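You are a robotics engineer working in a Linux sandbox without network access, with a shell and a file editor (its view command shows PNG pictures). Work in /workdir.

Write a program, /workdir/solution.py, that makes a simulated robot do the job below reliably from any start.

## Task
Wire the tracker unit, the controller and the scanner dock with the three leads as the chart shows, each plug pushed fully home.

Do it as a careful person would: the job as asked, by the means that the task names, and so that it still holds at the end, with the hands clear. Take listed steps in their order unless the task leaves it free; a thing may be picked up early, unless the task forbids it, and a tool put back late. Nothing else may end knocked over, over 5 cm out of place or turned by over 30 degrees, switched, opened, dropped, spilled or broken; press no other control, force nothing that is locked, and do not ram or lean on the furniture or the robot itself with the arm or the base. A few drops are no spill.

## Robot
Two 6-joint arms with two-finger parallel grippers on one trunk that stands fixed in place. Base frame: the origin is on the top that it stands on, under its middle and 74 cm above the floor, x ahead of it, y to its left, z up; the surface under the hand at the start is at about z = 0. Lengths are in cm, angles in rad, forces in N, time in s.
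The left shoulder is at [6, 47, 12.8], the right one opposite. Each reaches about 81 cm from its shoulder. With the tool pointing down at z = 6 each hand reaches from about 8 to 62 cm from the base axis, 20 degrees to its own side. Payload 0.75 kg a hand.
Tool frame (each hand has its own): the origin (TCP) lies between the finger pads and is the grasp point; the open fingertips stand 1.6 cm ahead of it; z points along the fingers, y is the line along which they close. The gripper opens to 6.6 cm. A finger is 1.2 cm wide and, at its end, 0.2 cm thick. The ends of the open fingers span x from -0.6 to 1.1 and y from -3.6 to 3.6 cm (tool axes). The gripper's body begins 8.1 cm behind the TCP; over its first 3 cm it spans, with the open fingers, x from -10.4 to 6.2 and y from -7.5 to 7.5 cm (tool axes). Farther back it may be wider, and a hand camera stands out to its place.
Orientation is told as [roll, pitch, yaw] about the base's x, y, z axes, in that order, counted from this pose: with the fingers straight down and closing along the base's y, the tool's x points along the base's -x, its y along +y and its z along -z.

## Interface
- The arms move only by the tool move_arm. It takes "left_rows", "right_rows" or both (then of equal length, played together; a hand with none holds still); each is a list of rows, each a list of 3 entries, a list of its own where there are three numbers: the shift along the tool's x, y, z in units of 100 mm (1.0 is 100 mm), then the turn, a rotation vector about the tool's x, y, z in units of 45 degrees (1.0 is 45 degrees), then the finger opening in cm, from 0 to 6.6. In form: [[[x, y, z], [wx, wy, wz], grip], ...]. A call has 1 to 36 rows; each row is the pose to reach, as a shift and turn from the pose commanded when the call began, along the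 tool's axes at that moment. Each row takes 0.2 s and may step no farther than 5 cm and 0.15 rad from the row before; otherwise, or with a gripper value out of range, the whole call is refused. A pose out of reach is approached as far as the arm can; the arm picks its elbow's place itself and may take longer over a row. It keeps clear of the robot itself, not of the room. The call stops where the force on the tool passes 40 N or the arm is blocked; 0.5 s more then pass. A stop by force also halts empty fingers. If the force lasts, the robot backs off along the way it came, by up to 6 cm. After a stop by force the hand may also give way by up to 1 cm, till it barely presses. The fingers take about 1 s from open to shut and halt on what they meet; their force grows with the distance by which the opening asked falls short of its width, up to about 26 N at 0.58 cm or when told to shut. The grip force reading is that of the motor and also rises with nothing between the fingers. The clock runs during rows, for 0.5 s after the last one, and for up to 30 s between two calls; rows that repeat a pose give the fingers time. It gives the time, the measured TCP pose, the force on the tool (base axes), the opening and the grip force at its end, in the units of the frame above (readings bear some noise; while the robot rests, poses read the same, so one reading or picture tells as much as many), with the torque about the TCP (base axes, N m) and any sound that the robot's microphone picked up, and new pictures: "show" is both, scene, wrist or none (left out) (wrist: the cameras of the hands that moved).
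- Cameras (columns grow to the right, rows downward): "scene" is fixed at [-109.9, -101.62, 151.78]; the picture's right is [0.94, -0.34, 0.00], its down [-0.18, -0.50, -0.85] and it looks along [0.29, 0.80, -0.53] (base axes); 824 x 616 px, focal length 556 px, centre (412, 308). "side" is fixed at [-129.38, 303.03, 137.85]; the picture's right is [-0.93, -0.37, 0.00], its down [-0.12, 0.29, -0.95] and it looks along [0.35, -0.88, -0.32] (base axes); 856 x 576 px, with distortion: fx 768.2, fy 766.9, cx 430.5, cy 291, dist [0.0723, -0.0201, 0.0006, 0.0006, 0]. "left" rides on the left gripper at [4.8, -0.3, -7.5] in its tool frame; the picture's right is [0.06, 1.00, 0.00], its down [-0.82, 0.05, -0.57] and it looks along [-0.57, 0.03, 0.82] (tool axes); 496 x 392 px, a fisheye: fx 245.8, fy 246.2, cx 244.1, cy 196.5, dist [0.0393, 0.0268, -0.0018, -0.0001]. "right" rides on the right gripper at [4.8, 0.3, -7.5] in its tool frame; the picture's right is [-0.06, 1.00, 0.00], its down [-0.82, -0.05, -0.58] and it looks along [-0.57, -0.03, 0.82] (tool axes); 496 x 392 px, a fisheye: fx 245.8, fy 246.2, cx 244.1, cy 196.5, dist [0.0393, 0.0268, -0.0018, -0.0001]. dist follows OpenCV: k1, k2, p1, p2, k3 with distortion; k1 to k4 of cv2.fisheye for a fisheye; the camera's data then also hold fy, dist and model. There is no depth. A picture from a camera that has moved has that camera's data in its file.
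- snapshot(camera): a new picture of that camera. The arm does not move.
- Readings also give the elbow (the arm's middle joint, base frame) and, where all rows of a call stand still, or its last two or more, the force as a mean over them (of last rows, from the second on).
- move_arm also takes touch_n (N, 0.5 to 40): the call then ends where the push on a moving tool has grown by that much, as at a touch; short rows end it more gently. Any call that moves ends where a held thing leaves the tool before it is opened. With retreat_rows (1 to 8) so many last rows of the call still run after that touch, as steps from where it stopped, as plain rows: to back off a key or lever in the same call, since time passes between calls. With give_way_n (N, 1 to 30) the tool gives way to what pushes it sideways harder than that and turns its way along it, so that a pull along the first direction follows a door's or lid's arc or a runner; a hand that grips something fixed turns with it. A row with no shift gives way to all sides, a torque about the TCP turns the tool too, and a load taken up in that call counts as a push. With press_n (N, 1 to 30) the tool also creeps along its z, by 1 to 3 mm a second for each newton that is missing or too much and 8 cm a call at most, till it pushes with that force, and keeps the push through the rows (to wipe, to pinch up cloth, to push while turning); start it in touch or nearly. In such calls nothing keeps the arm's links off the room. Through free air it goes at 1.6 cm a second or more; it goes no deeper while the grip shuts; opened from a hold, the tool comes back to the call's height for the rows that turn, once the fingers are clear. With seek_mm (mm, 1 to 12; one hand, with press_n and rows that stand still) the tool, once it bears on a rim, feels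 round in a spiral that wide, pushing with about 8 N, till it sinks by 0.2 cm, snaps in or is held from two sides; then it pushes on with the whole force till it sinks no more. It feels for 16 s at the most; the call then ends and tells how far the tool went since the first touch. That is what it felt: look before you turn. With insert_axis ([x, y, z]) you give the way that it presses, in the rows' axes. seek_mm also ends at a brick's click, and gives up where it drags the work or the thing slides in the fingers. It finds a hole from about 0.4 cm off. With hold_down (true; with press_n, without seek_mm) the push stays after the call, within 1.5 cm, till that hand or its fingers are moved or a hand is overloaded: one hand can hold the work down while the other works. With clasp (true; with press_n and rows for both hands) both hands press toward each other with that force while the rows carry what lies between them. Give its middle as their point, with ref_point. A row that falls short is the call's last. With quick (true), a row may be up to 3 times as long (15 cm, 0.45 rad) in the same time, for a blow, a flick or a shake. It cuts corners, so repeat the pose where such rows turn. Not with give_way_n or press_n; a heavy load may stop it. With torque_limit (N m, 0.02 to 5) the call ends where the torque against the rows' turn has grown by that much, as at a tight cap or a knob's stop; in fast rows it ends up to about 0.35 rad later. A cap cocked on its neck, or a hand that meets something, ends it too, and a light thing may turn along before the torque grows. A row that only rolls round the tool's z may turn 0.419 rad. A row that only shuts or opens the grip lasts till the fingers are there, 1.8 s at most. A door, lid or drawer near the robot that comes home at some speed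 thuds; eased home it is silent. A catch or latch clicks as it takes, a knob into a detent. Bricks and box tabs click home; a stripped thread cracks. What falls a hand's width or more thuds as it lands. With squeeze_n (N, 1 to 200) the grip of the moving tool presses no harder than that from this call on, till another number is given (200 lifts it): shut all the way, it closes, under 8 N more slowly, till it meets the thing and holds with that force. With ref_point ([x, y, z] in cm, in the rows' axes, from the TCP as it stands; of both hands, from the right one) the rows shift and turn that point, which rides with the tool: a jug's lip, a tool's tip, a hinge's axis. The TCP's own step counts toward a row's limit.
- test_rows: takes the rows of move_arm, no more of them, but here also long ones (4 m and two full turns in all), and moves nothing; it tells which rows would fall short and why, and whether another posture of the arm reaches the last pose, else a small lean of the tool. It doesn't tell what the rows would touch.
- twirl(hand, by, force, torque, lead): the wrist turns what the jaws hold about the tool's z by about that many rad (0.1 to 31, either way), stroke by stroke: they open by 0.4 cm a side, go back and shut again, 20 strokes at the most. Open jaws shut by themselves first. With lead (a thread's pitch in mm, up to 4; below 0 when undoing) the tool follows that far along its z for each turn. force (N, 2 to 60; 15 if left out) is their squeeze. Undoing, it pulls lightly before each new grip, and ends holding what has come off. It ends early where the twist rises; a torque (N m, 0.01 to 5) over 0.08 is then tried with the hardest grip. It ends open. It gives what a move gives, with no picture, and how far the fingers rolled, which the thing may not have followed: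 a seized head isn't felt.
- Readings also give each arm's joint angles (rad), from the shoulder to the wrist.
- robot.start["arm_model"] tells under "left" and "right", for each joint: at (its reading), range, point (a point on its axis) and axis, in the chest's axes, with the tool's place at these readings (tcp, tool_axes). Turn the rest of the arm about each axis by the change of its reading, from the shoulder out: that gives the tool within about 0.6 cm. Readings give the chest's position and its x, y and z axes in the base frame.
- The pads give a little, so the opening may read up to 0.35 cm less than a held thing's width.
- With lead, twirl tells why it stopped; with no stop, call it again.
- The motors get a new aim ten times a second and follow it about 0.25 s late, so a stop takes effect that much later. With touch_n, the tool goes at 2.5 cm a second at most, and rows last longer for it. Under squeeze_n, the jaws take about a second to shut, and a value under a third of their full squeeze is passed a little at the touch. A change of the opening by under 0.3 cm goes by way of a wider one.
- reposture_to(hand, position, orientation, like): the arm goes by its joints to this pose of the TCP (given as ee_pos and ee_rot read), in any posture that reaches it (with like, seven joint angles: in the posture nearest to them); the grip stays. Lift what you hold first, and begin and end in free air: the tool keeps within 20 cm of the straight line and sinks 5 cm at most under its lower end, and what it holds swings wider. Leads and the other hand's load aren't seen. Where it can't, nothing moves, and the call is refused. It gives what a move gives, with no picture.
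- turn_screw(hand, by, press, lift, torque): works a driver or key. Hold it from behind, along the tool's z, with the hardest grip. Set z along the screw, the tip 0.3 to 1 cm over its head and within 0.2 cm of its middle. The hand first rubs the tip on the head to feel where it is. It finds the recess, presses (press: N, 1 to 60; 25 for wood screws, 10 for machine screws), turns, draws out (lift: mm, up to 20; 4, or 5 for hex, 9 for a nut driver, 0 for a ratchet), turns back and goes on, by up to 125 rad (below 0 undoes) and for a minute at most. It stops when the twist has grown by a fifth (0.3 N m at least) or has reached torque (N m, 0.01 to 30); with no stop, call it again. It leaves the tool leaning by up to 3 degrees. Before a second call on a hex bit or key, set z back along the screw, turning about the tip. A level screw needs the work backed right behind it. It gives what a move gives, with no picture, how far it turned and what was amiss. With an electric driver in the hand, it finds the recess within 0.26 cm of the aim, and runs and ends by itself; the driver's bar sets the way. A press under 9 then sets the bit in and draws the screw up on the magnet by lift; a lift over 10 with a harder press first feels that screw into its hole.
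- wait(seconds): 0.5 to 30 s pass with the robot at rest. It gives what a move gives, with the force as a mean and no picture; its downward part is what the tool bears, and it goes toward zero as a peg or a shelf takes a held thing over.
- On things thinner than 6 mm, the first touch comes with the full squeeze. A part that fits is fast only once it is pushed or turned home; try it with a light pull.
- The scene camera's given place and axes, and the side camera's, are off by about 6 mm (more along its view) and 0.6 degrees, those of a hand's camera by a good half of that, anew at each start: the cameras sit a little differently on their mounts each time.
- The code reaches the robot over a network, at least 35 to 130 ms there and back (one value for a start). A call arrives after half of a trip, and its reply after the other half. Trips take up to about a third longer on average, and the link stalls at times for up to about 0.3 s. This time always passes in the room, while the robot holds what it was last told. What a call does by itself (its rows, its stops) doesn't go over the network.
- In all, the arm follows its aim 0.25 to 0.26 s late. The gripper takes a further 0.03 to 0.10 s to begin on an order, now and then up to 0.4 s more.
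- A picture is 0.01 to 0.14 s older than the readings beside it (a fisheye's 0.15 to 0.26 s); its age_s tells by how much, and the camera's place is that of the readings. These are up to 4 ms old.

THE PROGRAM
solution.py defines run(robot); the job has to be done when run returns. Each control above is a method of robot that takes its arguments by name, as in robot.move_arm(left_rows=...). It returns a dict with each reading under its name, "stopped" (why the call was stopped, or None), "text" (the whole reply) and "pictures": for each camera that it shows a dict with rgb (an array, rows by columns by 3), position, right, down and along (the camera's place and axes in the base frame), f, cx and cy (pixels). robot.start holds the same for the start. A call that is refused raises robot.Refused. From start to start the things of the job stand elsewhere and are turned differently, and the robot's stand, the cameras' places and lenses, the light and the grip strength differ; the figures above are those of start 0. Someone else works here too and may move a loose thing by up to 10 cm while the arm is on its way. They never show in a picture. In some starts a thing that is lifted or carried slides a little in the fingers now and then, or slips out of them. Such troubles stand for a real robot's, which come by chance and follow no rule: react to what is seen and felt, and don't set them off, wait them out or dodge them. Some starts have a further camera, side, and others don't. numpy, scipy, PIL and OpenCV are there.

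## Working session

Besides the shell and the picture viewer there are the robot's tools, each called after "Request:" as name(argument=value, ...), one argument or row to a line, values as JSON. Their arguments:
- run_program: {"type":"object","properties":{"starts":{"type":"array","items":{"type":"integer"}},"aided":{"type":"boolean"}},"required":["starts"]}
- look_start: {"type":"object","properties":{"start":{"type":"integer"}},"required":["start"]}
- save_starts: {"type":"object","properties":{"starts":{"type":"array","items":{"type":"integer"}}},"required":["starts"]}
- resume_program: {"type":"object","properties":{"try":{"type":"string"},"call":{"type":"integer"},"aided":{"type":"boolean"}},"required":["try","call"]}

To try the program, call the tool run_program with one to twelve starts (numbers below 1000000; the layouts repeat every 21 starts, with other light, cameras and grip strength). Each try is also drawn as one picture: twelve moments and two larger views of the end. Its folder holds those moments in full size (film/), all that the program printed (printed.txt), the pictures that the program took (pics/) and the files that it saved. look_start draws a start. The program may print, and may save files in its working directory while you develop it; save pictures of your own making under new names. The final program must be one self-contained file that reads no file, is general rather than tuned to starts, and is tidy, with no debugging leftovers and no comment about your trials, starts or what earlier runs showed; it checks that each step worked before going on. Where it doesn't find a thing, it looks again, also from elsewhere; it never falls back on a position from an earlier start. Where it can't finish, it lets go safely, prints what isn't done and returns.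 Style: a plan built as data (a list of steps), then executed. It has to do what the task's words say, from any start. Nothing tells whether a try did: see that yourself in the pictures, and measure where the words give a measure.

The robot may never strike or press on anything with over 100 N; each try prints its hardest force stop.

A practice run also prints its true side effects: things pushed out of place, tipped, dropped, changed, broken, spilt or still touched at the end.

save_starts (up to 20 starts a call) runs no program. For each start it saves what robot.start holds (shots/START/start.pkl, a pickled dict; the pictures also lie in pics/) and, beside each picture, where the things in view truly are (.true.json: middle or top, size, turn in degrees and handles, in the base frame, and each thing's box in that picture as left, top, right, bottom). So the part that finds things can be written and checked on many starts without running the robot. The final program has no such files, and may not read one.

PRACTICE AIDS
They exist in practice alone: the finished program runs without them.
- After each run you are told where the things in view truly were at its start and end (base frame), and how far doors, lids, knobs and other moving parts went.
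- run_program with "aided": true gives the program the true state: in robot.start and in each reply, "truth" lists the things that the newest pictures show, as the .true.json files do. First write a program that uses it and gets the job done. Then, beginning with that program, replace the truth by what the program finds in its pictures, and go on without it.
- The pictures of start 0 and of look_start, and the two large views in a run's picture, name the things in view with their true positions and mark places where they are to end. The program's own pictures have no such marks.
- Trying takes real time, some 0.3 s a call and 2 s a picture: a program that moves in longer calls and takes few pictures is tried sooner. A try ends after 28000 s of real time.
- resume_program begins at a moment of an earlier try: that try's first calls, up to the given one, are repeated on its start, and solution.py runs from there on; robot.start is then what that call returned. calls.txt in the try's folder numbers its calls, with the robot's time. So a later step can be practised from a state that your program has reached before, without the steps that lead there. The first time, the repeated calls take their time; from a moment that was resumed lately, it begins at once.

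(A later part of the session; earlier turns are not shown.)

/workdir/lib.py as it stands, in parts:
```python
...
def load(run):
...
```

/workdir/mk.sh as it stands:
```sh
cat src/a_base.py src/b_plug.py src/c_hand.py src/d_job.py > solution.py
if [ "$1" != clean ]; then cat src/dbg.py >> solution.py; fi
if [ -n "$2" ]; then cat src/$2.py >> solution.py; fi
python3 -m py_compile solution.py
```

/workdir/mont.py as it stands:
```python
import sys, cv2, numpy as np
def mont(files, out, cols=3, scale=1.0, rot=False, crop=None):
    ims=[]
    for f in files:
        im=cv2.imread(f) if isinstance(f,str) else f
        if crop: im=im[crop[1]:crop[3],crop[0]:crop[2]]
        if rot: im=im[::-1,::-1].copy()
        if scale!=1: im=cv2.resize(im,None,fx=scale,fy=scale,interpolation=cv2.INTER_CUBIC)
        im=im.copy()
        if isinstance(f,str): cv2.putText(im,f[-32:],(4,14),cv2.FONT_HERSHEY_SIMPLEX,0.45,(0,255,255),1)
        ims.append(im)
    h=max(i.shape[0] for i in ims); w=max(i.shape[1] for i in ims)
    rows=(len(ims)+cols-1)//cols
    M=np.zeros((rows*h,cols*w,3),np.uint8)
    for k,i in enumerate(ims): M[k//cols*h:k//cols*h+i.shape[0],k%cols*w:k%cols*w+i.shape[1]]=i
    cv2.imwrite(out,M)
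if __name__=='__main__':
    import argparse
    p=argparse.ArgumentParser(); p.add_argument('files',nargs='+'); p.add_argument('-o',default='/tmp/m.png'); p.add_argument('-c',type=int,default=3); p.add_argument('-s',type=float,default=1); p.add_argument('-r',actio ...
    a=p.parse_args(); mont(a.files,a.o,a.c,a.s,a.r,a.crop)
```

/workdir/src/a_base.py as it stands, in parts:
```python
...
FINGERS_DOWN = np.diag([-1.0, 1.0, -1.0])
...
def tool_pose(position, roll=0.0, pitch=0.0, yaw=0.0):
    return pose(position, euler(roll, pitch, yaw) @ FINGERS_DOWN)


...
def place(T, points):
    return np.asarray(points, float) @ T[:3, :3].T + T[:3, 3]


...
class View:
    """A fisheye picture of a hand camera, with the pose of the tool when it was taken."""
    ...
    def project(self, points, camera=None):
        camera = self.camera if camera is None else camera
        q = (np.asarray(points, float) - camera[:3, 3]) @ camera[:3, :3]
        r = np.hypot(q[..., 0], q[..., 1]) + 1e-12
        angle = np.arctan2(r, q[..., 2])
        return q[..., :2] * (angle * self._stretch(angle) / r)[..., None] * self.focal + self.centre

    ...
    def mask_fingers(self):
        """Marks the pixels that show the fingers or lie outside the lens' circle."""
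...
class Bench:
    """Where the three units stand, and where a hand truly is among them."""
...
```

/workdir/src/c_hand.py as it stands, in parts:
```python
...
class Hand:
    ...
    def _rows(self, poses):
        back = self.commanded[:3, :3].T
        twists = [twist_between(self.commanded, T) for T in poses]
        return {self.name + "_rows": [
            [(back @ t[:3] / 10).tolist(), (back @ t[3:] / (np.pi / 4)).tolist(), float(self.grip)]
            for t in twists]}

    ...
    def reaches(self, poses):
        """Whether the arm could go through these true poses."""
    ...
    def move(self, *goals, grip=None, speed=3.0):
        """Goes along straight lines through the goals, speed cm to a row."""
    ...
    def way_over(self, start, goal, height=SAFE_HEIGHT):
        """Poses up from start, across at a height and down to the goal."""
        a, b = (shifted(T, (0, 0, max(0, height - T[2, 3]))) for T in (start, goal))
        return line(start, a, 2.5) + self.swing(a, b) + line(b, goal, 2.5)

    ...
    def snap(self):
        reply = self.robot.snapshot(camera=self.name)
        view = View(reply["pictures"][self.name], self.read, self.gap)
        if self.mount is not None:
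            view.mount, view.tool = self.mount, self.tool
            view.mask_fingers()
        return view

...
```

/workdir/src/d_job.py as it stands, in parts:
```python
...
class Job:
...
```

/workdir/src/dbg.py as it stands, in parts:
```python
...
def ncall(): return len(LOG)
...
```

```bash
cd /workdir; python3 -c "
import pickle,numpy as np
L,V,U=pickle.load(open('runs/014_start5/log.pkl','rb'))
for i in range(196,205):
    n,k,r=L[i]
    print(i+1,n,len(list(k.values())[0]) if n!='snapshot' else '', r if isinstance(r,str) else r['text'][:600] if n=='test_rows' else '')
L,V,U=pickle.load(open('runs/014_start7/log.pkl','rb'))
for i in list(range(271,278))+list(range(281,309)):
    n,k,r=L[i]
    print(i+1,n,list(k)[0],len(list(k.values())[0]) if n!='snapshot' else '', r if isinstance(r,str) else r['text'][:400] if n=='test_rows' else '')
"
```

```text
197 snapshot  
198 test_rows 22 left hand would fall short: row 11, 12, 13 (row 11: the arm would meet the robot's body; short by 1.6 cm and 0.0 rad; another posture of the arm reaches the last pose)
199 test_rows 12 left hand would fall short: row 11, 12 (row 11: the arm would meet the robot's body; short by 1.6 cm and 0.0 rad; no clear posture reaches the last pose from here; it does with the tool turned by [-0.349, 0.367, -0.105] rad about the base axes)
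200 test_rows 14 left hand would fall short: row 12, 13, 14 (row 12: the arm would meet the robot's body; short by 1.0 cm and 0.0 rad; no clear posture reaches the last pose from here; it does with the tool turned by [0.0, 0.524, -0.017] rad about the base axes)
201 test_rows 36 left hand would fall short: row 28, 29, 30, 31 (row 28: joint 6 at its end (1 is at the shoulder); short by 0.2 cm and 0.105 rad; another posture of the arm reaches the last pose)
202 test_rows 36 left hand would fall short: row 28, 29, 30, 31, 36 (row 28: joint 6 at its end (1 is at the shoulder); short by 0.1 cm and 0.087 rad; no clear posture reaches the last pose from here; it does with the tool turned by [-0.262, 0.0, -0.017] rad about the base axes)
203 test_rows 36 left hand would fall short: row 28, 29, 30, 31, 32, 33, 34, 35, 36 (row 28: joint 6 at its end (1 is at the shoulder); short by 0.1 cm and 0.07 rad; no clear posture reaches the last pose from here; it does with the tool turned by [-0.349, 0.367, -0.105] rad about the base axes)
204 test_rows 36 left hand would fall short: row 28, 29, 30, 31, 32, 33, 34, 35, 36 (row 28: joint 6 at its end (1 is at the shoulder); short by 0.2 cm and 0.052 rad; no clear posture reaches the last pose from here; it does with the tool turned by [-0.332, 0.367, -0.157] rad about the base axes)
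205 test_rows 36 left hand would fall short: row 29, 30, 31, 32, 33, 34, 35, 36 (row 29: joint 6 at its end (1 is at the shoulder); short by 0.4 cm and 0.14 rad; no clear posture reaches the last pose from here)
272 test_rows right_rows 19 right hand would fall short: row 12 (row 12: the arm would meet the robot's body; short by 1.4 cm and 0.0 rad; another posture of the arm reaches the last pose)
273 test_rows right_rows 12 right hand would fall short: row 12 (row 12: the arm would meet the robot's body; short by 1.4 cm and 0.0 rad; no clear posture reaches the last pose from here; it does with the tool turned by [0.0, 0.262, 0.0] rad about the base axes)
274 test_rows right_rows 15 right hand would fall short: row 14, 15 (row 14: the arm would meet the robot's body; short by 2.2 cm and 0.0 rad; no clear posture reaches the last pose from here; it does with the tool turned by [0.017, 0.524, 0.017] rad about the base axes)
275 test_rows right_rows 36 right hand would fall short: row 36 (row 36: the arm would meet the robot's body; short by 1.6 cm and 0.0 rad; no clear posture reaches the last pose from here; it does with the tool turned by [-0.262, 0.0, -0.035] rad about the base axes)
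276 test_rows right_rows 36 right hand would fall short: row 35, 36 (row 35: the arm would meet the robot's body; short by 2.3 cm and 0.0 rad; no clear posture reaches the last pose from here; it does with the tool turned by [-0.349, 0.384, -0.105] rad about the base axes)
277 test_rows right_rows 36 right hand would fall short: row 33, 34, 35, 36 (row 33: the arm would meet the robot's body; short by 1.1 cm and 0.0 rad; no clear posture reaches the last pose from here; it does with the tool turned by [-0.332, 0.384, -0.157] rad about the base axes)
278 test_rows right_rows 36 right hand would fall short: row 31, 32, 33, 34, 35, 36 (row 31: the arm would meet the robot's body; short by 0.4 cm and 0.0 rad; no clear posture reaches the last pose from here)
282 test_rows right_rows 20 right hand would fall short: row 17, 18, 19, 20 (row 17: the arm would meet the robot's body; short by 1.1 cm and 0.0 rad; no clear posture reaches the last pose from here)
283 test_rows left_rows 24 left hand would fall short: row 15, 16, 17, 18, 19, 20, 21, 22, 23, 24 (row 15: the arm would meet the other arm; short by 0.6 cm and 0.017 rad; no clear posture reaches the last pose from here)
284 test_rows right_rows 20 right hand would fall short: row 18, 19, 20 (row 18: the arm would meet the robot's body; short by 1.2 cm and 0.0 rad; no clear posture reaches the last pose from here)
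285 test_rows left_rows 24 left hand would fall short: row 15, 16, 17, 18, 19, 20, 21, 22, 23, 24 (row 15: the arm would meet the other arm; short by 1.9 cm and 0.07 rad; no clear posture reaches the last pose from here)
286 test_rows right_rows 20 right hand would fall short: row 19, 20 (row 19: the arm would meet the robot's body; short by 2.6 cm and 0.0 rad; no clear posture reaches the last pose from here)
287 test_rows left_rows 24 left hand would fall short: row 15, 16, 17, 18, 19, 20, 21, 22, 23, 24 (row 15: the arm would meet the other arm; short by 2.6 cm and 0.087 rad; no clear posture reaches the last pose from here)
288 test_rows right_rows 20 right hand would fall short: row 19, 20 (row 19: the arm would meet the robot's body; short by 1.7 cm and 0.0 rad; no clear posture reaches the last pose from here)
289 test_rows left_rows 24 left hand would fall short: row 15, 16, 17, 18, 19, 20, 21, 22, 23, 24 (row 15: the arm would meet the other arm; short by 2.6 cm and 0.087 rad; no clear posture reaches the last pose from here)
290 test_rows right_rows 20 right hand would fall short: row 19, 20 (row 19: the arm would meet the robot's body; short by 1.7 cm and 0.0 rad; no clear posture reaches the last pose from here)
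291 test_rows left_rows 24 left hand would fall short: row 15, 16, 17, 18, 19, 20, 21, 22, 23, 24 (row 15: the arm would meet the other arm; short by 1.4 cm and 0.052 rad; no clear posture reaches the last pose from here)
292 test_rows right_rows 20 right hand would fall short: row 19, 20 (row 19: the arm would meet the robot's body; short by 1.7 cm and 0.0 rad; no clear posture reaches the last pose from here)
293 test_rows left_rows 25 left hand would fall short: row 15, 16, 17, 18, 19, 20, 21, 22, 23, 24, 25 (row 15: the arm would meet the other arm; short by 0.4 cm and 0.017 rad; no clear posture reaches the last pose from here)
294 test_rows right_rows 20 right hand would fall short: row 17, 18, 19, 20 (row 17: the arm would meet the robot's body; short by 2.3 cm and 0.0 rad; no clear posture reaches the last pose from here)
295 test_rows left_rows 24 left hand would fall short: row 17, 18, 19, 20, 21, 22, 23, 24 (row 17: the arm would meet the other arm; short by 2.2 cm and 0.07 rad; no clear posture reaches the last pose from here)
296 test_rows right_rows 24 right hand would fall short: row 23, 24 (row 23: the arm would meet the robot's body; short by 1.7 cm and 0.0 rad; no clear posture reaches the last pose from here)
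297 test_rows left_rows 24 left hand would fall short: row 16, 17, 18, 19, 20, 21, 22, 23, 24 (row 16: the arm would meet the other arm; short by 2.0 cm and 0.087 rad; no clear posture reaches the last pose from here)
298 test_rows right_rows 24 right hand would fall short: row 23, 24 (row 23: the arm would meet the robot's body; short by 1.7 cm and 0.0 rad; no clear posture reaches the last pose from here)
299 test_rows left_rows 24 left hand would fall short: row 17, 18, 19, 20, 21, 22, 23, 24 (row 17: the arm would meet the other arm; short by 1.8 cm and 0.07 rad; no clear posture reaches the last pose from here)
300 test_rows right_rows 24 right hand would fall short: row 22, 23, 24 (row 22: the arm would meet the robot's body; short by 0.9 cm and 0.0 rad; no clear posture reaches the last pose from here)
301 test_rows left_rows 24 left hand would fall short: row 18, 19, 20, 21, 22, 23, 24 (row 18: joint 6 at its end (1 is at the shoulder); short by 2.3 cm and 0.087 rad; no clear posture reaches the last pose from here)
302 test_rows right_rows 24 right hand would fall short: row 21, 22, 23, 24 (row 21: the arm would meet the robot's body; short by 1.0 cm and 0.0 rad; no clear posture reaches the last pose from here)
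303 test_rows left_rows 24 left hand would fall short: row 18, 19, 20, 21, 22, 23, 24 (row 18: joint 6 at its end (1 is at the shoulder); short by 2.1 cm and 0.087 rad; no clear posture reaches the last pose from here)
304 test_rows right_rows 24 right hand would fall short: row 21, 22, 23, 24 (row 21: the arm would meet the robot's body; short by 2.4 cm and 0.0 rad; no clear posture reaches the last pose from here)
305 test_rows left_rows 24 left hand would fall short: row 18, 19, 20, 21, 22, 23, 24 (row 18: joint 6 at its end (1 is at the shoulder); short by 2.0 cm and 0.087 rad; no clear posture reaches the last pose from here)
306 test_rows right_rows 24 right hand would fall short: row 20, 21, 22, 23, 24 (row 20: the arm would meet the robot's body; short by 0.3 cm and 0.0 rad; no clear posture reaches the last pose from here)
307 test_rows left_rows 24 left hand would fall short: row 18, 19, 20, 21, 22, 23, 24 (row 18: joint 6 at its end (1 is at the shoulder); short by 1.8 cm and 0.07 rad; no clear posture reaches the last pose from here)
308 test_rows right_rows 24 right hand would fall short: row 23, 24 (row 23: the arm would meet the robot's body; short by 1.8 cm and 0.0 rad; no clear posture reaches the last pose from here; it does with the tool turned by [-0.105, 0.436, 0.279] rad about the base axes)
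309 test_rows left_rows 25 left hand would fall short: row 16, 17, 18, 19, 20, 21, 22, 23, 24, 25 (row 16: the arm would meet the other arm; short by 2.3 cm and 0.105 rad; no clear posture reaches the last pose from here)
```

View /workdir/runs/014_start5/film.png

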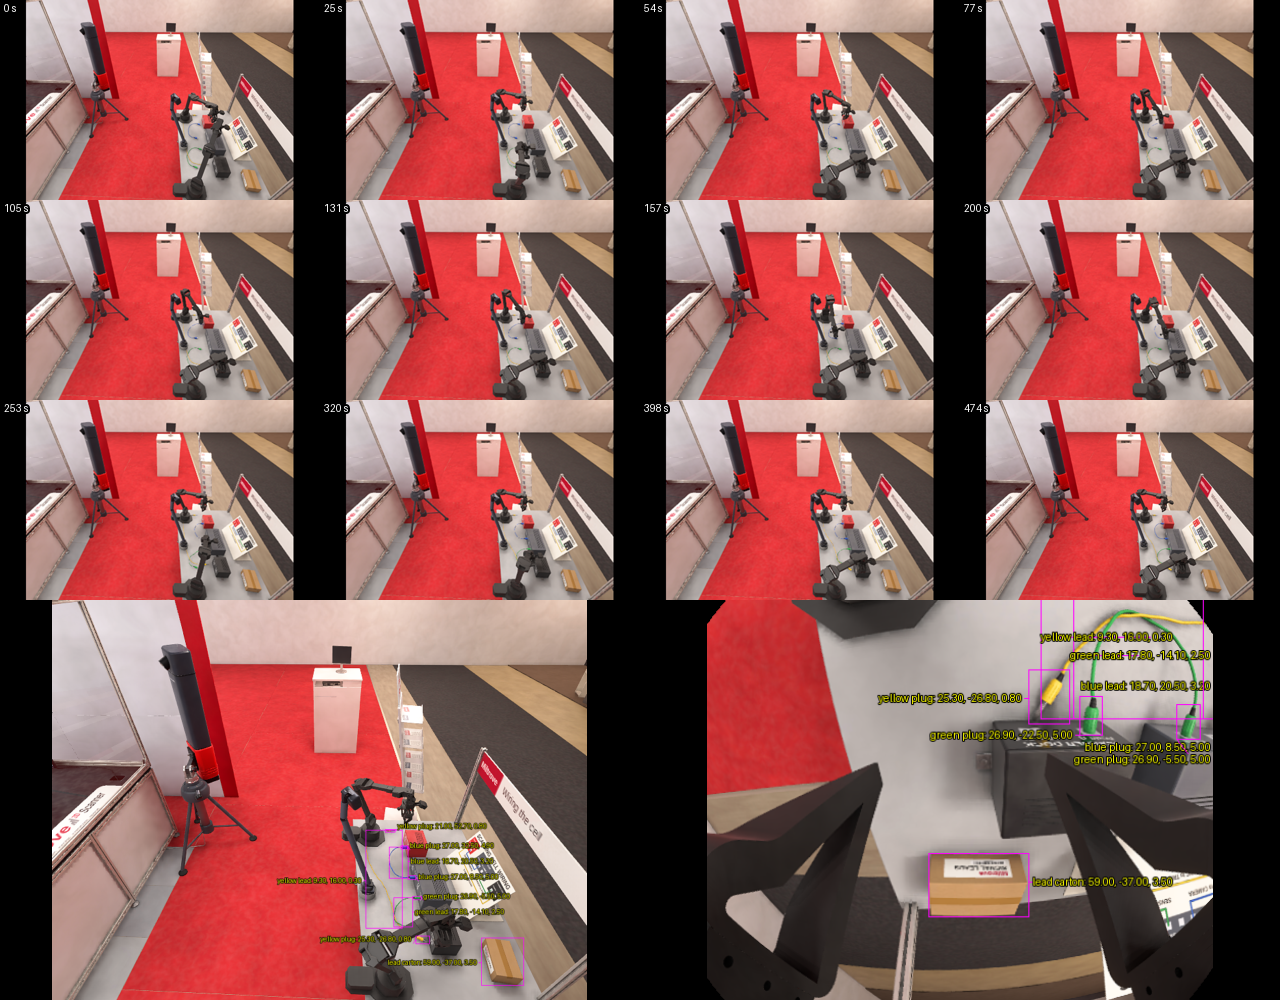

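```bash
cd /workdir; cat > src/exp7.py <<'EOF'

def _run(robot):
    job=Job(robot); L,R=job.hands
    L.move(tool_pose((28,14,24)),grip=6.6)
    R.move(tool_pose((28,-16,30)))
    R.move(tool_pose((28,-16,30),0.7),tool_pose((30,-10,32),1.45))
    info={}
    for gap in (6.6,2.0):
      for yaw in (0,-0.8,-1.57,0.8,1.57):
        L.move(tool_pose((28,14,24),0,0,yaw),grip=gap)
        R.snap(); info[ncall()]=(L.read,gap)
    L.move(tool_pose((28,14,24),0,0,0))
    for roll in (-0.5,-1.0):
        L.move(tool_pose((28,12,26),roll,0,0),grip=3.0)
        R.snap(); info[ncall()]=(L.read,3.0)
    pickle.dump(info,open('info.pkl','wb'))
    L.move(tool_pose((24,30,20)))
    R.move(tool_pose((28,-16,30),0.7),R.rest)
    # batch behaviour
    poses=[tool_pose((24,44,14))]+[tool_pose((x,50,1.8),0,p) for x in (26,22,20,18) for p in (-0.5,-0.3,-0.1,0.1,0.3,0.5)]
    print(robot.test_rows(**L._rows(poses))['text'])
    single=[]
    for T in poses[1:]:
        single.append(L.reaches(L.way_over(L.read,T)))
    print([i+2 for i,s in enumerate(single) if not s])
EOF
sh mk.sh dbg exp7
```

```text
(no output)
```

Request:
run_program(
  starts=[5],
)

```text
start 5: the program ran to its end; ended at 56 s after 55 calls; force stops 0; side effects: none; picture: runs/015_start5/film.png
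truly, at the start (base frame, cm): blue lead middle [11.8, 26.3, 0.3]; blue plug middle [23.5, 35.2, 0.8], turned -108.0 degrees; blue plug middle [16.3, 12.3, 0.8], turned -108.0 degrees; green lead middle [6.7, -11.0, 0.3]; green plug middle [18.5, -3.1, 0.8], turned -110.0 degrees; green plug middle [10.5, -24.7, 0.8], turned -111.0 degrees; yellow lead middle [5.4, 15.7, 0.3]; yellow plug middle [21.0, 52.7, 0.8], turned -90.0 degrees; yellow plug middle [20.9, -21.4, 0.8], turned -90.0 degrees; wiring chart middle [61.2, 5.8, 13.3], turned -89.0 degrees
truly, at the end (base frame, cm): blue lead middle [11.8, 26.3, 0.3]; blue plug middle [23.5, 35.2, 0.8], turned -108.0 degrees; blue plug middle [16.3, 12.3, 0.8], turned -108.0 degrees; green lead middle [6.7, -11.0, 0.3]; green plug middle [18.5, -3.1, 0.8], turned -110.0 degrees; green plug middle [10.5, -24.7, 0.8], turned -111.0 degrees; yellow lead middle [5.4, 15.7, 0.3]; yellow plug middle [21.0, 52.7, 0.8], turned -90.0 degrees; yellow plug middle [20.9, -21.4, 0.8], turned -90.0 degrees; lead carton middle [59.0, -37.0, 3.5], turned -96.0 degrees
left hand would fall short: row 2, 3, 8, 9, 10, 14, 15, 16, 20, 21, 22, 23, 24 (row 2: the arm would meet the robot's body; short by 2.3 cm and 0.087 rad; another posture of the arm reaches the last pose)
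[2, 8, 9, 10, 14, 15, 16, 20, 21, 22, 23, 24, 25]
```

```bash
cd /workdir; ls runs/015_start5/pics; python3 mont.py -c 4 -s 0.9 -o /tmp/a.png runs/015_start5/pics/*right*.png
```

```text
000_left.json
000_left.png
000_right.json
000_right.png
000_scene.json
000_scene.png
000_side.json
000_side.png
006_right.json
006_right.png
008_right.json
008_right.png
011_right.json
011_right.png
014_right.json
014_right.png
016_right.json
016_right.png
019_right.json
019_right.png
021_right.json
021_right.png
024_right.json
024_right.png
027_right.json
027_right.png
029_right.json
029_right.png
033_right.json
033_right.png
035_right.json
035_right.png
```

View /tmp/a.png

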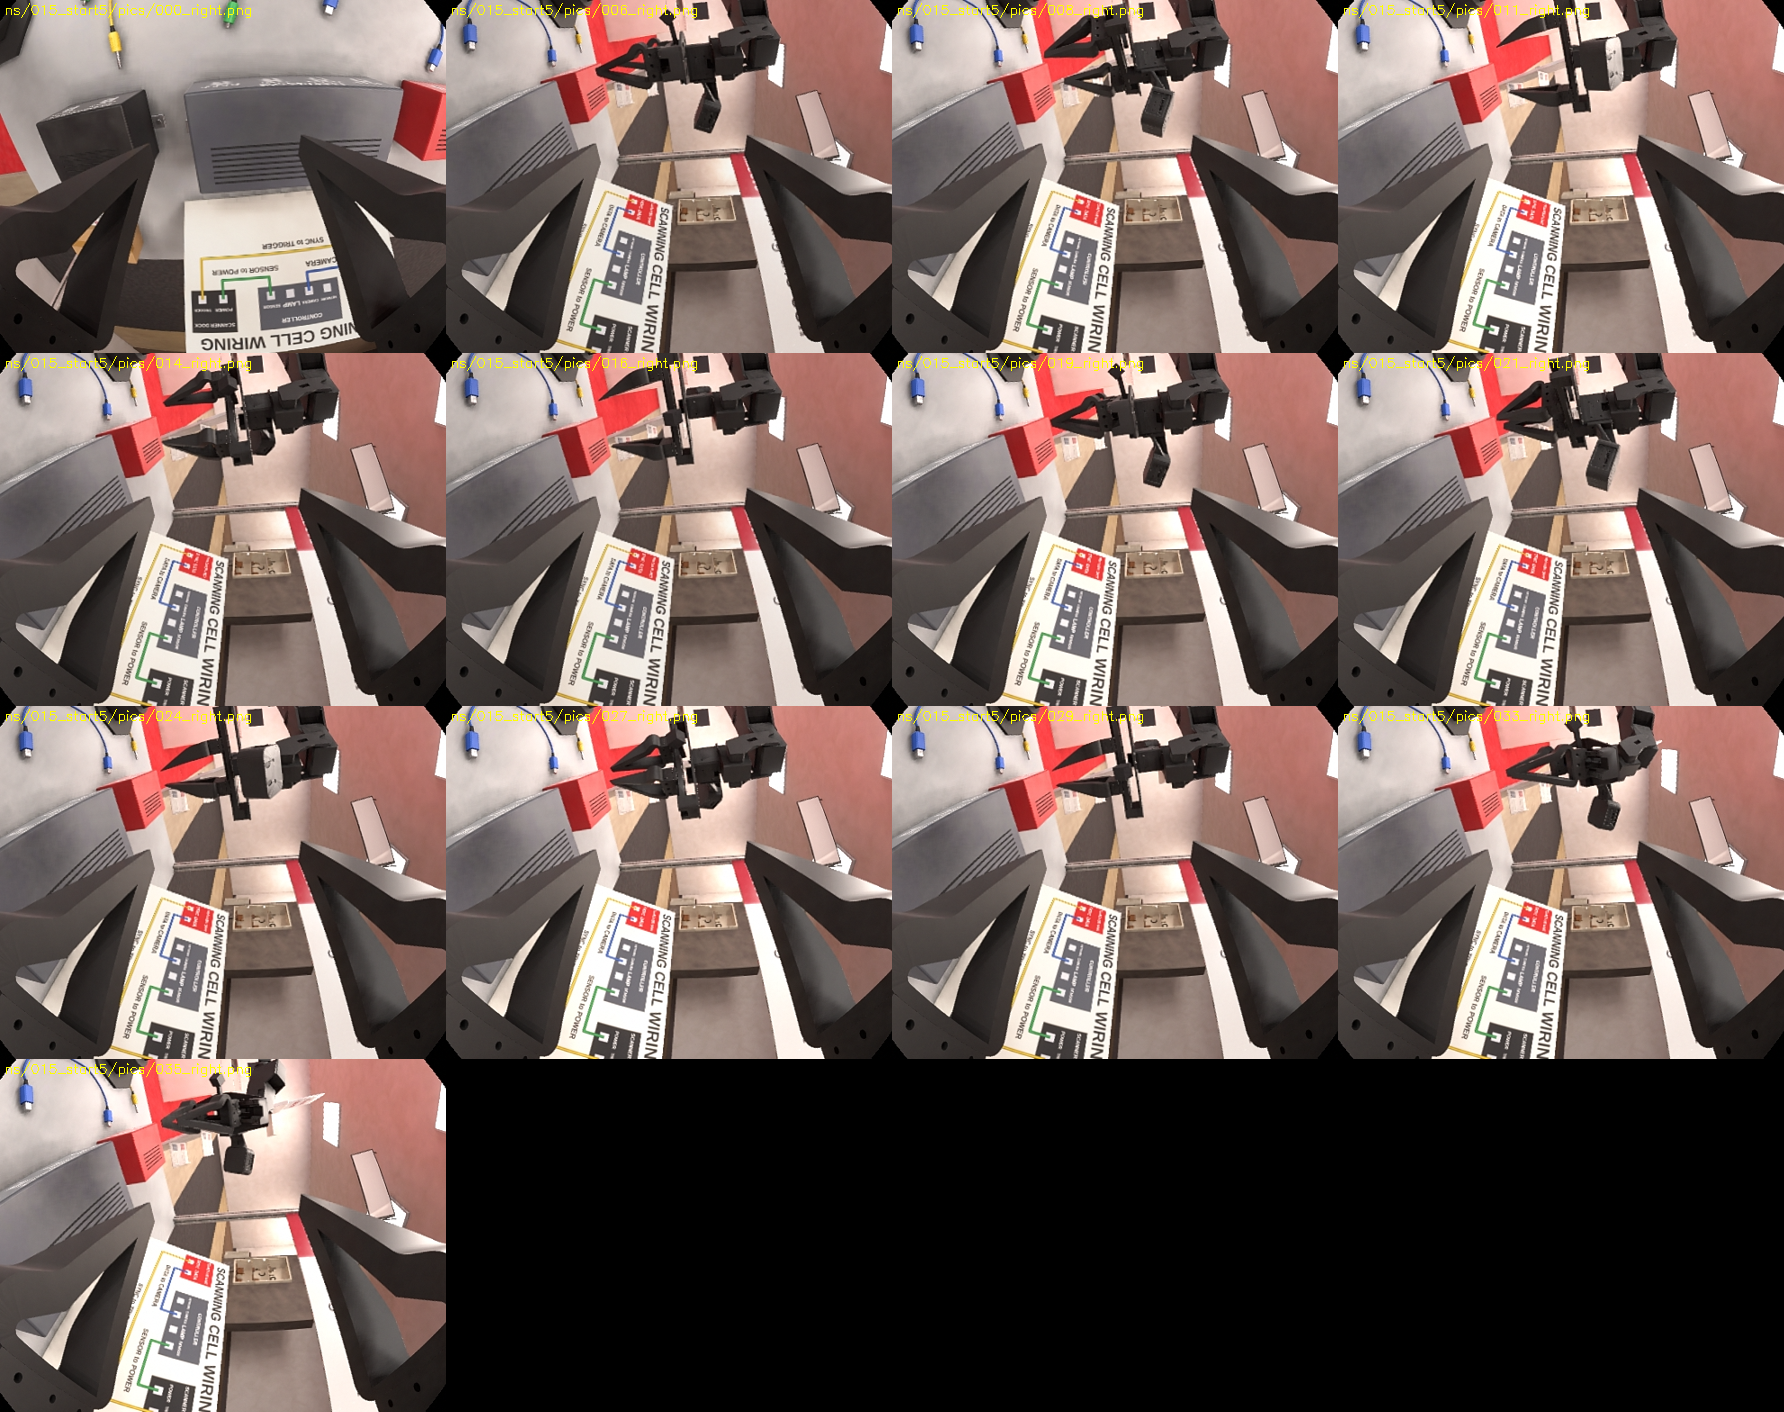

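```bash
cd /workdir; cat lib.py; cat > /tmp/ov.py <<'EOF'
import sys; sys.path.insert(0,'/workdir')
from lib import *
import pickle
L,V,U=pickle.load(open('runs/015_start5/log.pkl','rb')); info=pickle.load(open('runs/015_start5/info.pkl','rb'))
def mk(d):
    v=View.__new__(View); v.__dict__.update(d); v.rgb=cv2.imdecode(d['jpg'],1); return v
outs=[]
for k,plane in ((19,'xz'),(24,'yz'),(6,'xz')):
    v=mk(V[k]); T,g=info[k]
    v.rgb=cv2.imread('runs/015_start5/pics/%03d_right.png'%k)
    S=5; im=cv2.resize((255*(v.rgb/255.)**0.55).astype(np.uint8),None,fx=S,fy=S,interpolation=cv2.INTER_CUBIC)
    def ln(a,b,c):
        P=v.project(place(T,np.linspace(a,b,30))); cv2.polylines(im,[np.round(P*S+2).astype(np.int32)],False,c,1)
    for z in range(-20,3,2):
        c=(0,0,255) if z%10==0 else (0,200,0)
        if plane=='xz': ln((-14,0,z),(8,0,z),c)
        else: ln((-8,-8,z),(-8,8,z),c)
    for x in range(-14,9,2):
        c=(0,0,255) if x%10==0 else (0,200,0)
        if plane=='xz': ln((x,0,-20),(x,0,2),c)
        elif x>=-8: ln((-8,x,-20),(-8,x,2),c)
    outs.append(im[0:170*S,150*S:390*S])
cv2.imwrite('/tmp/a.png',np.vstack(outs[:2]))
EOF
python3 /tmp/ov.py
```

```text
import pickle, sys, os
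for f in ('a_base','b_plug','c_hand'):
    exec(compile(open(f'/workdir/src/{f}.py').read(),f,'exec'))
from mont import mont
np.set_printoptions(precision=3, suppress=True, linewidth=200)
def show(T): return np.r_[T[:3,3],np.degrees(Rotation.from_matrix(T[:3,:3]).as_euler('xyz'))]
def showt(T): return np.r_[T[:3,3],np.degrees(Rotation.from_matrix(T[:3,:3]@FINGERS_DOWN).as_euler('xyz'))]
def deg(t): return np.r_[t[:3],np.degrees(t[3:])]
def load(run):
    start,log=pickle.load(open(f'/workdir/runs/{run}/log.pkl','rb'))
    views={}; last=start
    for i,(n,k,r) in enumerate(log):
        if isinstance(r,str): continue
        if 'left_ee_pos' in r and n!='snapshot': last=r
        if n=='snapshot':
            h=k['camera']
            if h in('left','right'):
                v=View(r['pictures'][h],tool_pose(last[h+'_ee_pos'],*last[h+'_ee_rot']),last[h+'_finger_gap']); v.hand=h
                views[i+1]=v
    return start,log,views
def resurvey(views):
    ks=sorted(views); G=[[views[k] for k in ks[:3]],[views[k] for k in ks[3:6]]]; mounts={}
    for vs in G:
        mounts[vs[0].hand]=calibrate_mount(vs)
    for v in views.values(): v.mount=mounts[v.hand]; v.mask_fingers()
    b=Bench(); b.survey(G); return b,G
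def draw(v,pts,c=None,S=4,size=120):
    P=[v.project(p) for p in pts]
    if c is None: c=P[0].mean(0).astype(int)
    im=cv2.resize(cv2.getRectSubPix(v.rgb[...,::-1].copy(),(size,size),(float(c[0])-.5,float(c[1])-.5)),None,fx=S,fy=S,interpolation=cv2.INTER_CUBIC)
    for p,col in zip(P,[(0,0,255),(255,255,0),(255,0,255),(0,255,0)]*3):
        for q in p: cv2.circle(im,tuple(np.round((q-c+size/2+.5)*S-.5).astype(int)),1,col,-1)
    return imTraceback (most recent call last):
  File "/tmp/ov.py", line 9, in <module>
    v=mk(V[k]); T,g=info[k]
         ~^^^
KeyError: 24
```

View /tmp/a.png

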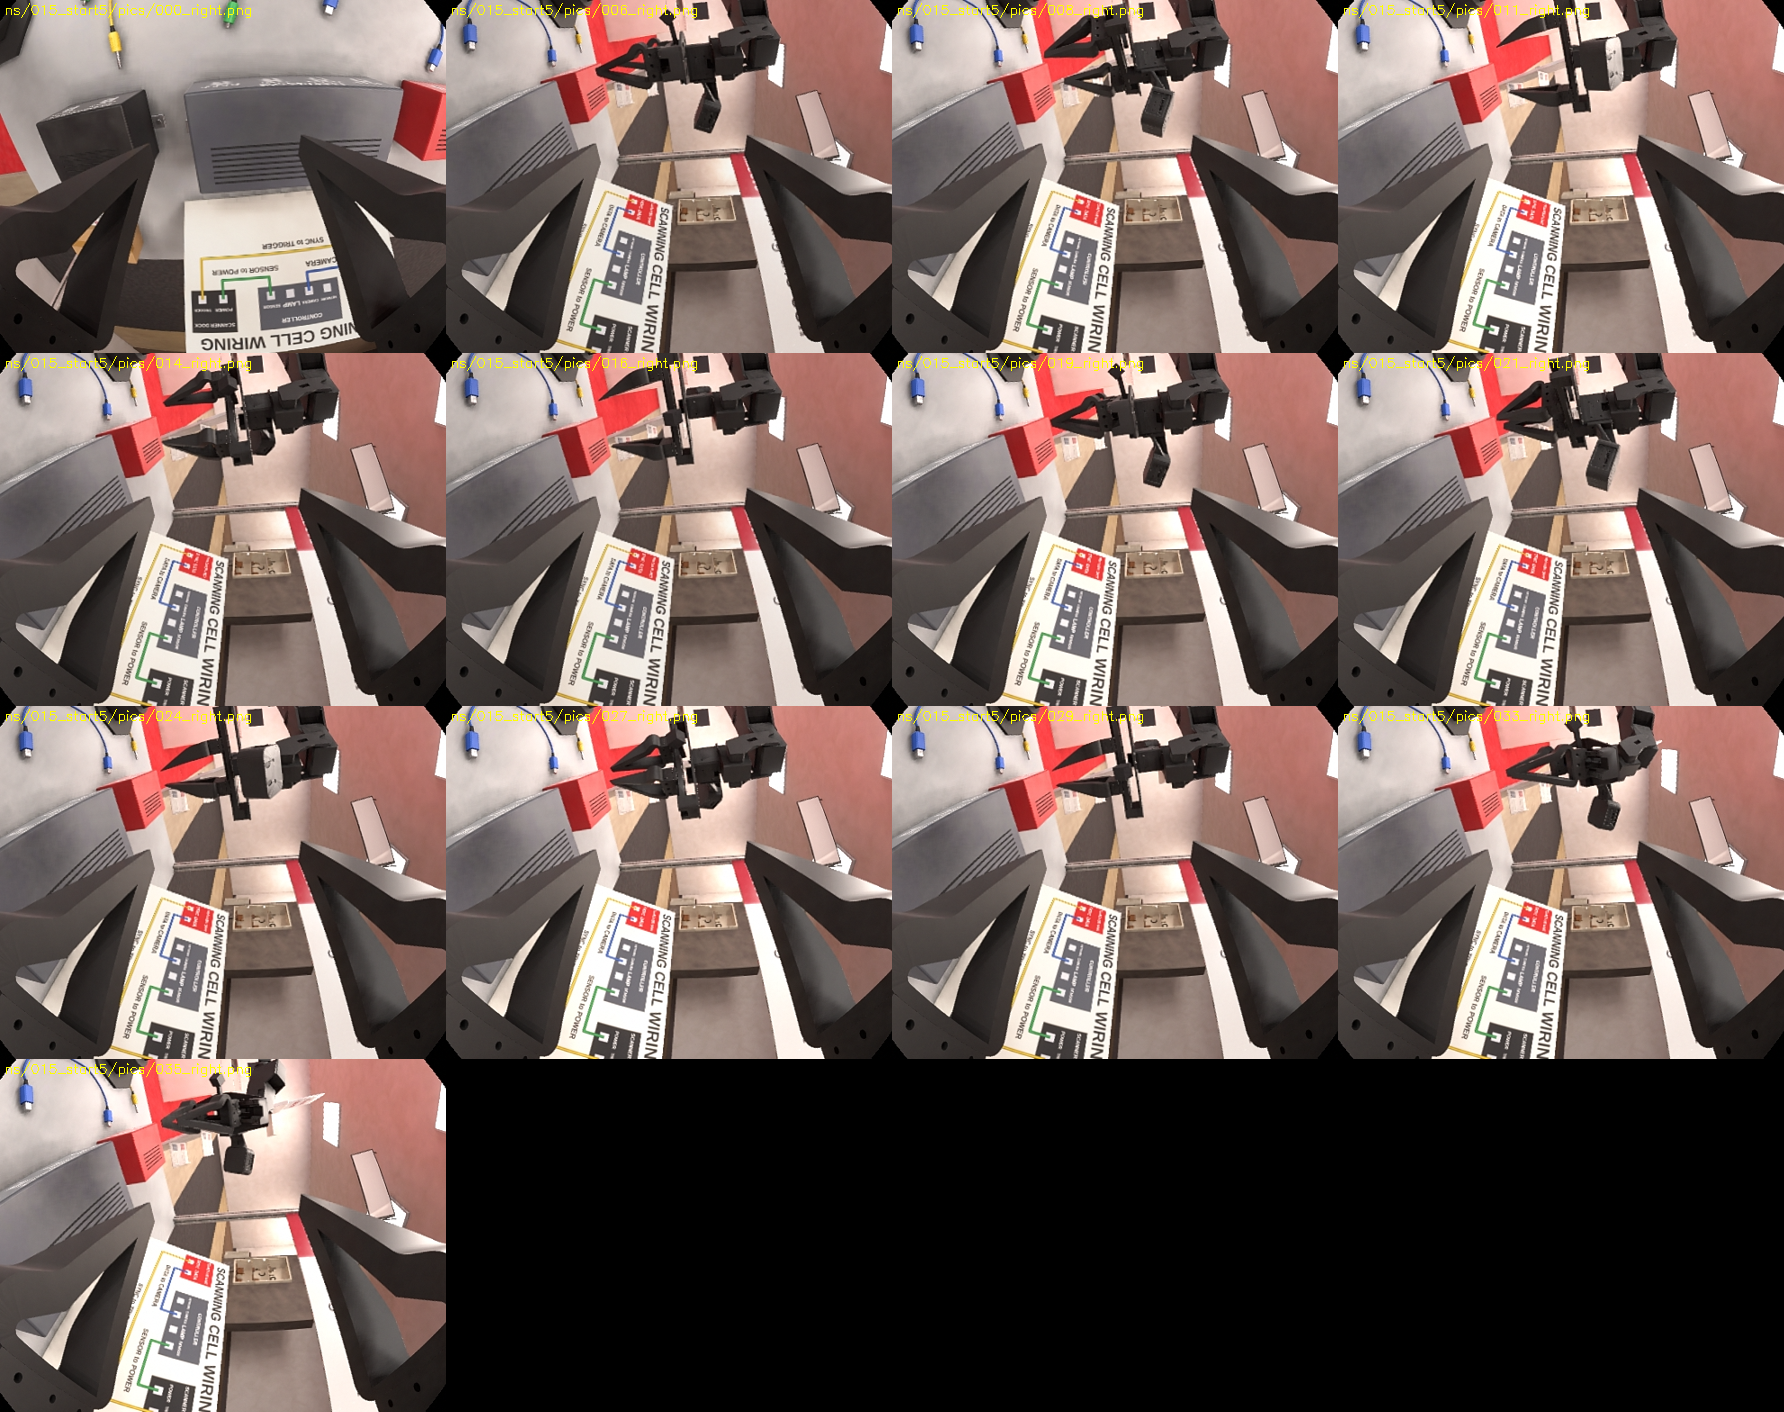

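```bash
cd /workdir; head -30 runs/015_start5/calls.txt | cut -c1-100; cat > lib.py <<'EOF'
import pickle, sys, os
for f in ('a_base','b_plug','c_hand'):
    exec(compile(open(f'/workdir/src/{f}.py').read(),f,'exec'))
from mont import mont
np.set_printoptions(precision=3, suppress=True, linewidth=200)
def show(T): return np.r_[T[:3,3],np.degrees(Rotation.from_matrix(T[:3,:3]).as_euler('xyz'))]
def showt(T): return np.r_[T[:3,3],np.degrees(Rotation.from_matrix(T[:3,:3]@FINGERS_DOWN).as_euler('xyz'))]
def deg(t): return np.r_[t[:3],np.degrees(t[3:])]
def mkview(d):
    v=View.__new__(View); v.__dict__.update(d); v.rgb=cv2.imdecode(d['jpg'],1)
    v.smooth=cv2.GaussianBlur(v.rgb.astype(np.float32),(0,0),0.5); v.mask_fingers(); return v
class Lazy(dict):
    def __getitem__(s,k): return mkview(dict.__getitem__(s,k))
def load(run):
    L,V,U=pickle.load(open(f'/workdir/runs/{run}/log.pkl','rb'))[:3]
    b=Bench(); b.units=U
    return L,Lazy(V),b
def draw(v,pts,c=None,S=4,size=120):
    P=[v.project(p) for p in pts]
    if c is None: c=P[0].mean(0).astype(int)
    im=cv2.resize(cv2.getRectSubPix(v.rgb[...,::-1].copy(),(size,size),(float(c[0])-.5,float(c[1])-.5)),None,fx=S,fy=S,interpolation=cv2.INTER_CUBIC)
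    for p,col in zip(P,[(0,0,255),(255,255,0),(255,0,255),(0,255,0)]*3):
        for q in p: cv2.circle(im,tuple(np.round((q-c+size/2+.5)*S-.5).astype(int)),1,col,-1)
    return im
EOF
cat > /tmp/ov.py <<'EOF'
import sys; sys.path.insert(0,'/workdir')
from lib import *
L,V,b=load('015_start5'); info=pickle.load(open('runs/015_start5/info.pkl','rb')); ks=sorted(V); print(ks)
outs=[]
for k,plane in ((ks[5],'xz'),(ks[7],'yz')):
    v=V[k]; T,g=info[k]
    S=5; im=cv2.resize((255*(v.rgb[...,::-1]/255.)**0.55).astype(np.uint8),None,fx=S,fy=S,interpolation=cv2.INTER_CUBIC)
    def ln(a,b,c):
        P=v.project(place(T,np.linspace(a,b,30))); cv2.polylines(im,[np.round(P*S+2).astype(np.int32)],False,c,1)
    for z in range(-20,3,2):
        c=(0,0,255) if z%10==0 else (0,200,0)
        if plane=='xz': ln((-14,0,z),(8,0,z),c)
        else: ln((-8,-8,z),(-8,8,z),c)
    for x in range(-14,9,2):
        c=(0,0,255) if x%10==0 else (0,200,0)
        if plane=='xz': ln((x,0,-20),(x,0,2),c)
        elif x>=-8: ln((-8,x,-20),(-8,x,2),c)
    outs.append(im[0:170*S,150*S:390*S])
cv2.imwrite('/tmp/b.png',np.vstack(outs[:2]))
EOF
python3 /tmp/ov.py
```

```text
1 1.4 s move_arm
2 3.2 s move_arm
3 7.0 s move_arm
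4 8.2 s move_arm
5 8.2 s snapshot
6 10.8 s move_arm
7 10.9 s snapshot
8 13.5 s move_arm
9 13.6 s snapshot
10 19.0 s move_arm
11 19.1 s snapshot
12 21.7 s move_arm
13 21.7 s snapshot
14 25.7 s move_arm
15 25.8 s snapshot
16 28.4 s move_arm
17 28.5 s snapshot
18 30.9 s move_arm
19 31.0 s snapshot
20 36.4 s move_arm
21 36.5 s snapshot
22 39.0 s move_arm
23 39.1 s snapshot
24 43.1 s move_arm
25 45.1 s move_arm
26 45.2 s snapshot
27 47.2 s move_arm
28 47.3 s snapshot
29 50.3 s move_arm
30 54.3 s move_arm
[5, 7, 9, 11, 13, 15, 17, 19, 21, 23, 26, 28]
```

View /tmp/b.png

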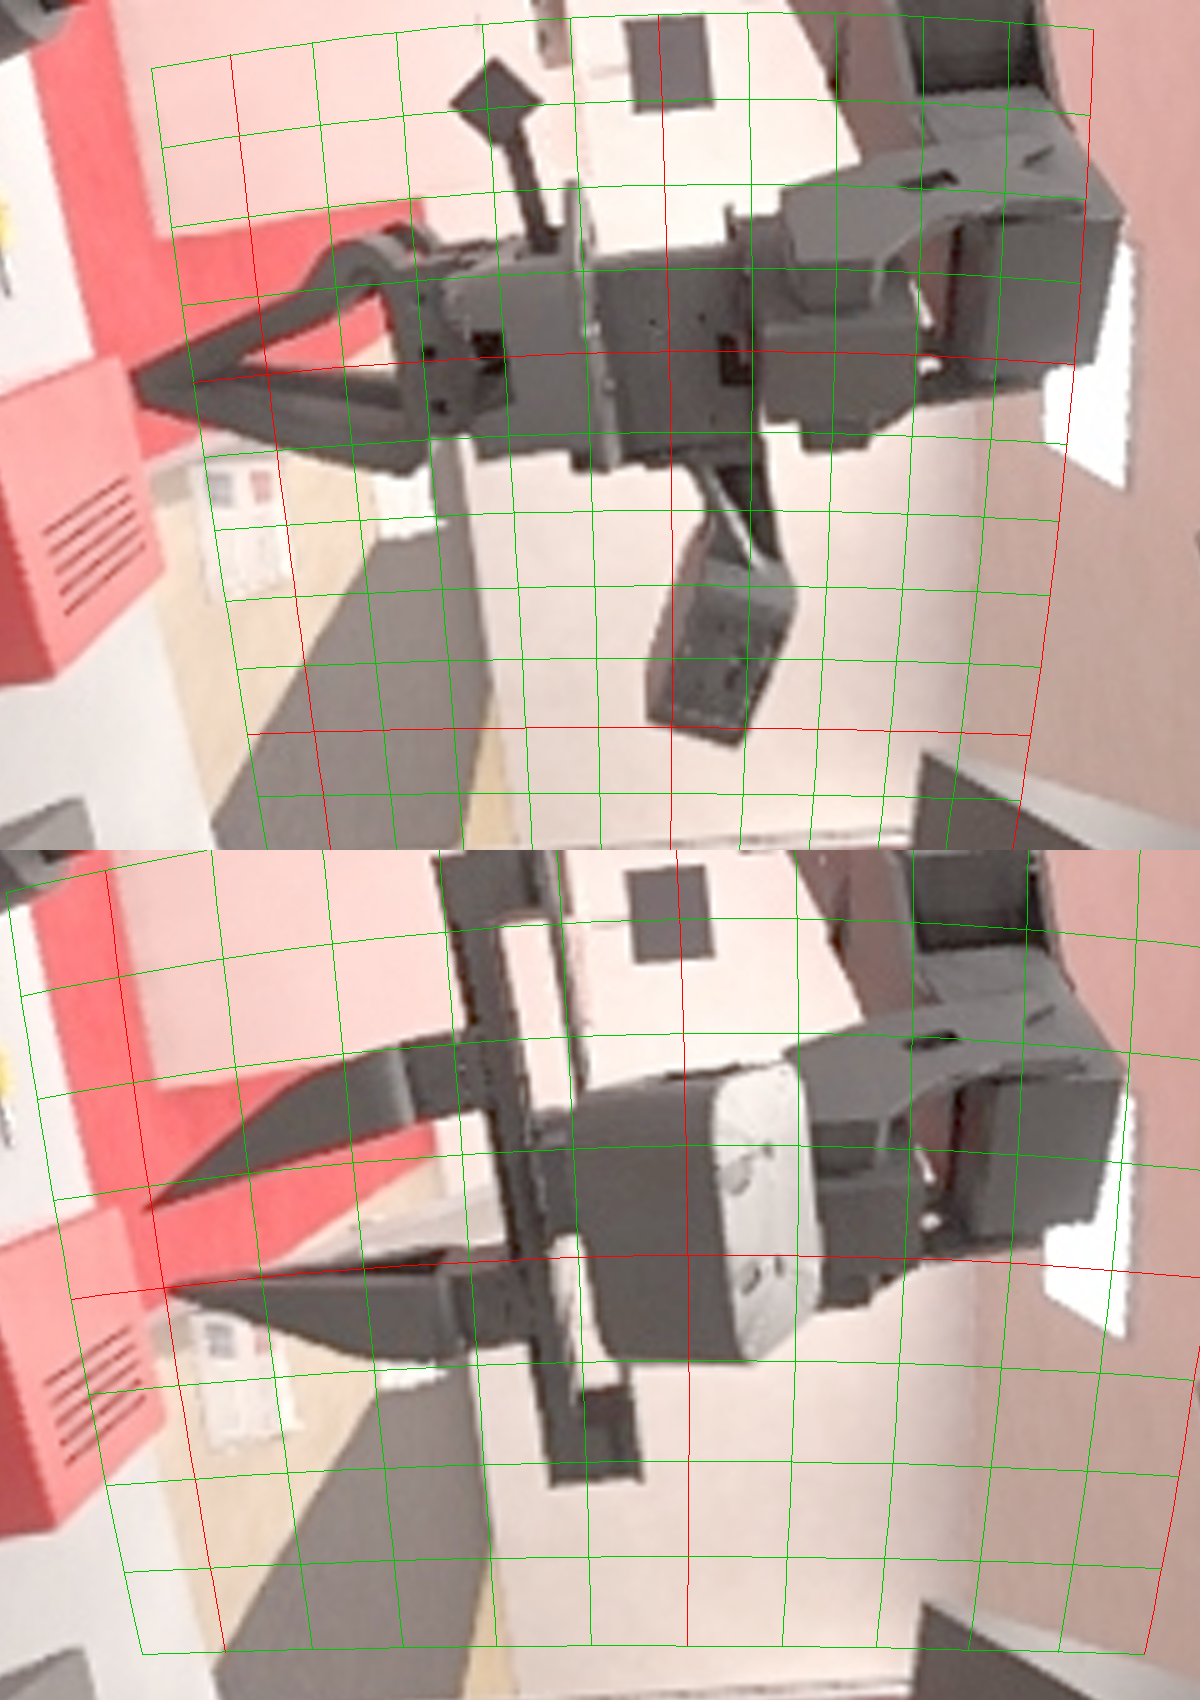

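```bash
cd /workdir; cat > sheet.py <<'EOF'
# python3 sheet.py run from to [step] [cols] [scale]: wrist pictures of a run, turned upright
import sys
from lib import *
run,a,b=sys.argv[1],int(sys.argv[2]),int(sys.argv[3])
step=int(sys.argv[4]) if len(sys.argv)>4 else 1; cols=int(sys.argv[5]) if len(sys.argv)>5 else 4; sc=float(sys.argv[6]) if len(sys.argv)>6 else 0.8
L,V,_=load(run); ks=[k for k in sorted(V) if a<=k<=b][::step][:24]; ims=[]
for k in ks:
    d=dict.__getitem__(V,k); im=cv2.imdecode(d['jpg'],1)[::-1,::-1,::-1].copy(); im=cv2.resize(im,None,fx=sc,fy=sc,interpolation=cv2.INTER_AREA if sc<1 else cv2.INTER_CUBIC)
    cv2.putText(im,'%d %s'%(k,d['hand'][0]),(4,16),0,0.55,(0,255,255),2); ims.append(im)
while len(ims)%cols: ims.append(ims[0]*0)
cv2.imwrite('/tmp/a.png',np.vstack([np.hstack(ims[i:i+cols]) for i in range(0,len(ims),cols)]))
EOF
python3 sheet.py 014_start5 207 266 2
```

```text
(no output)
```

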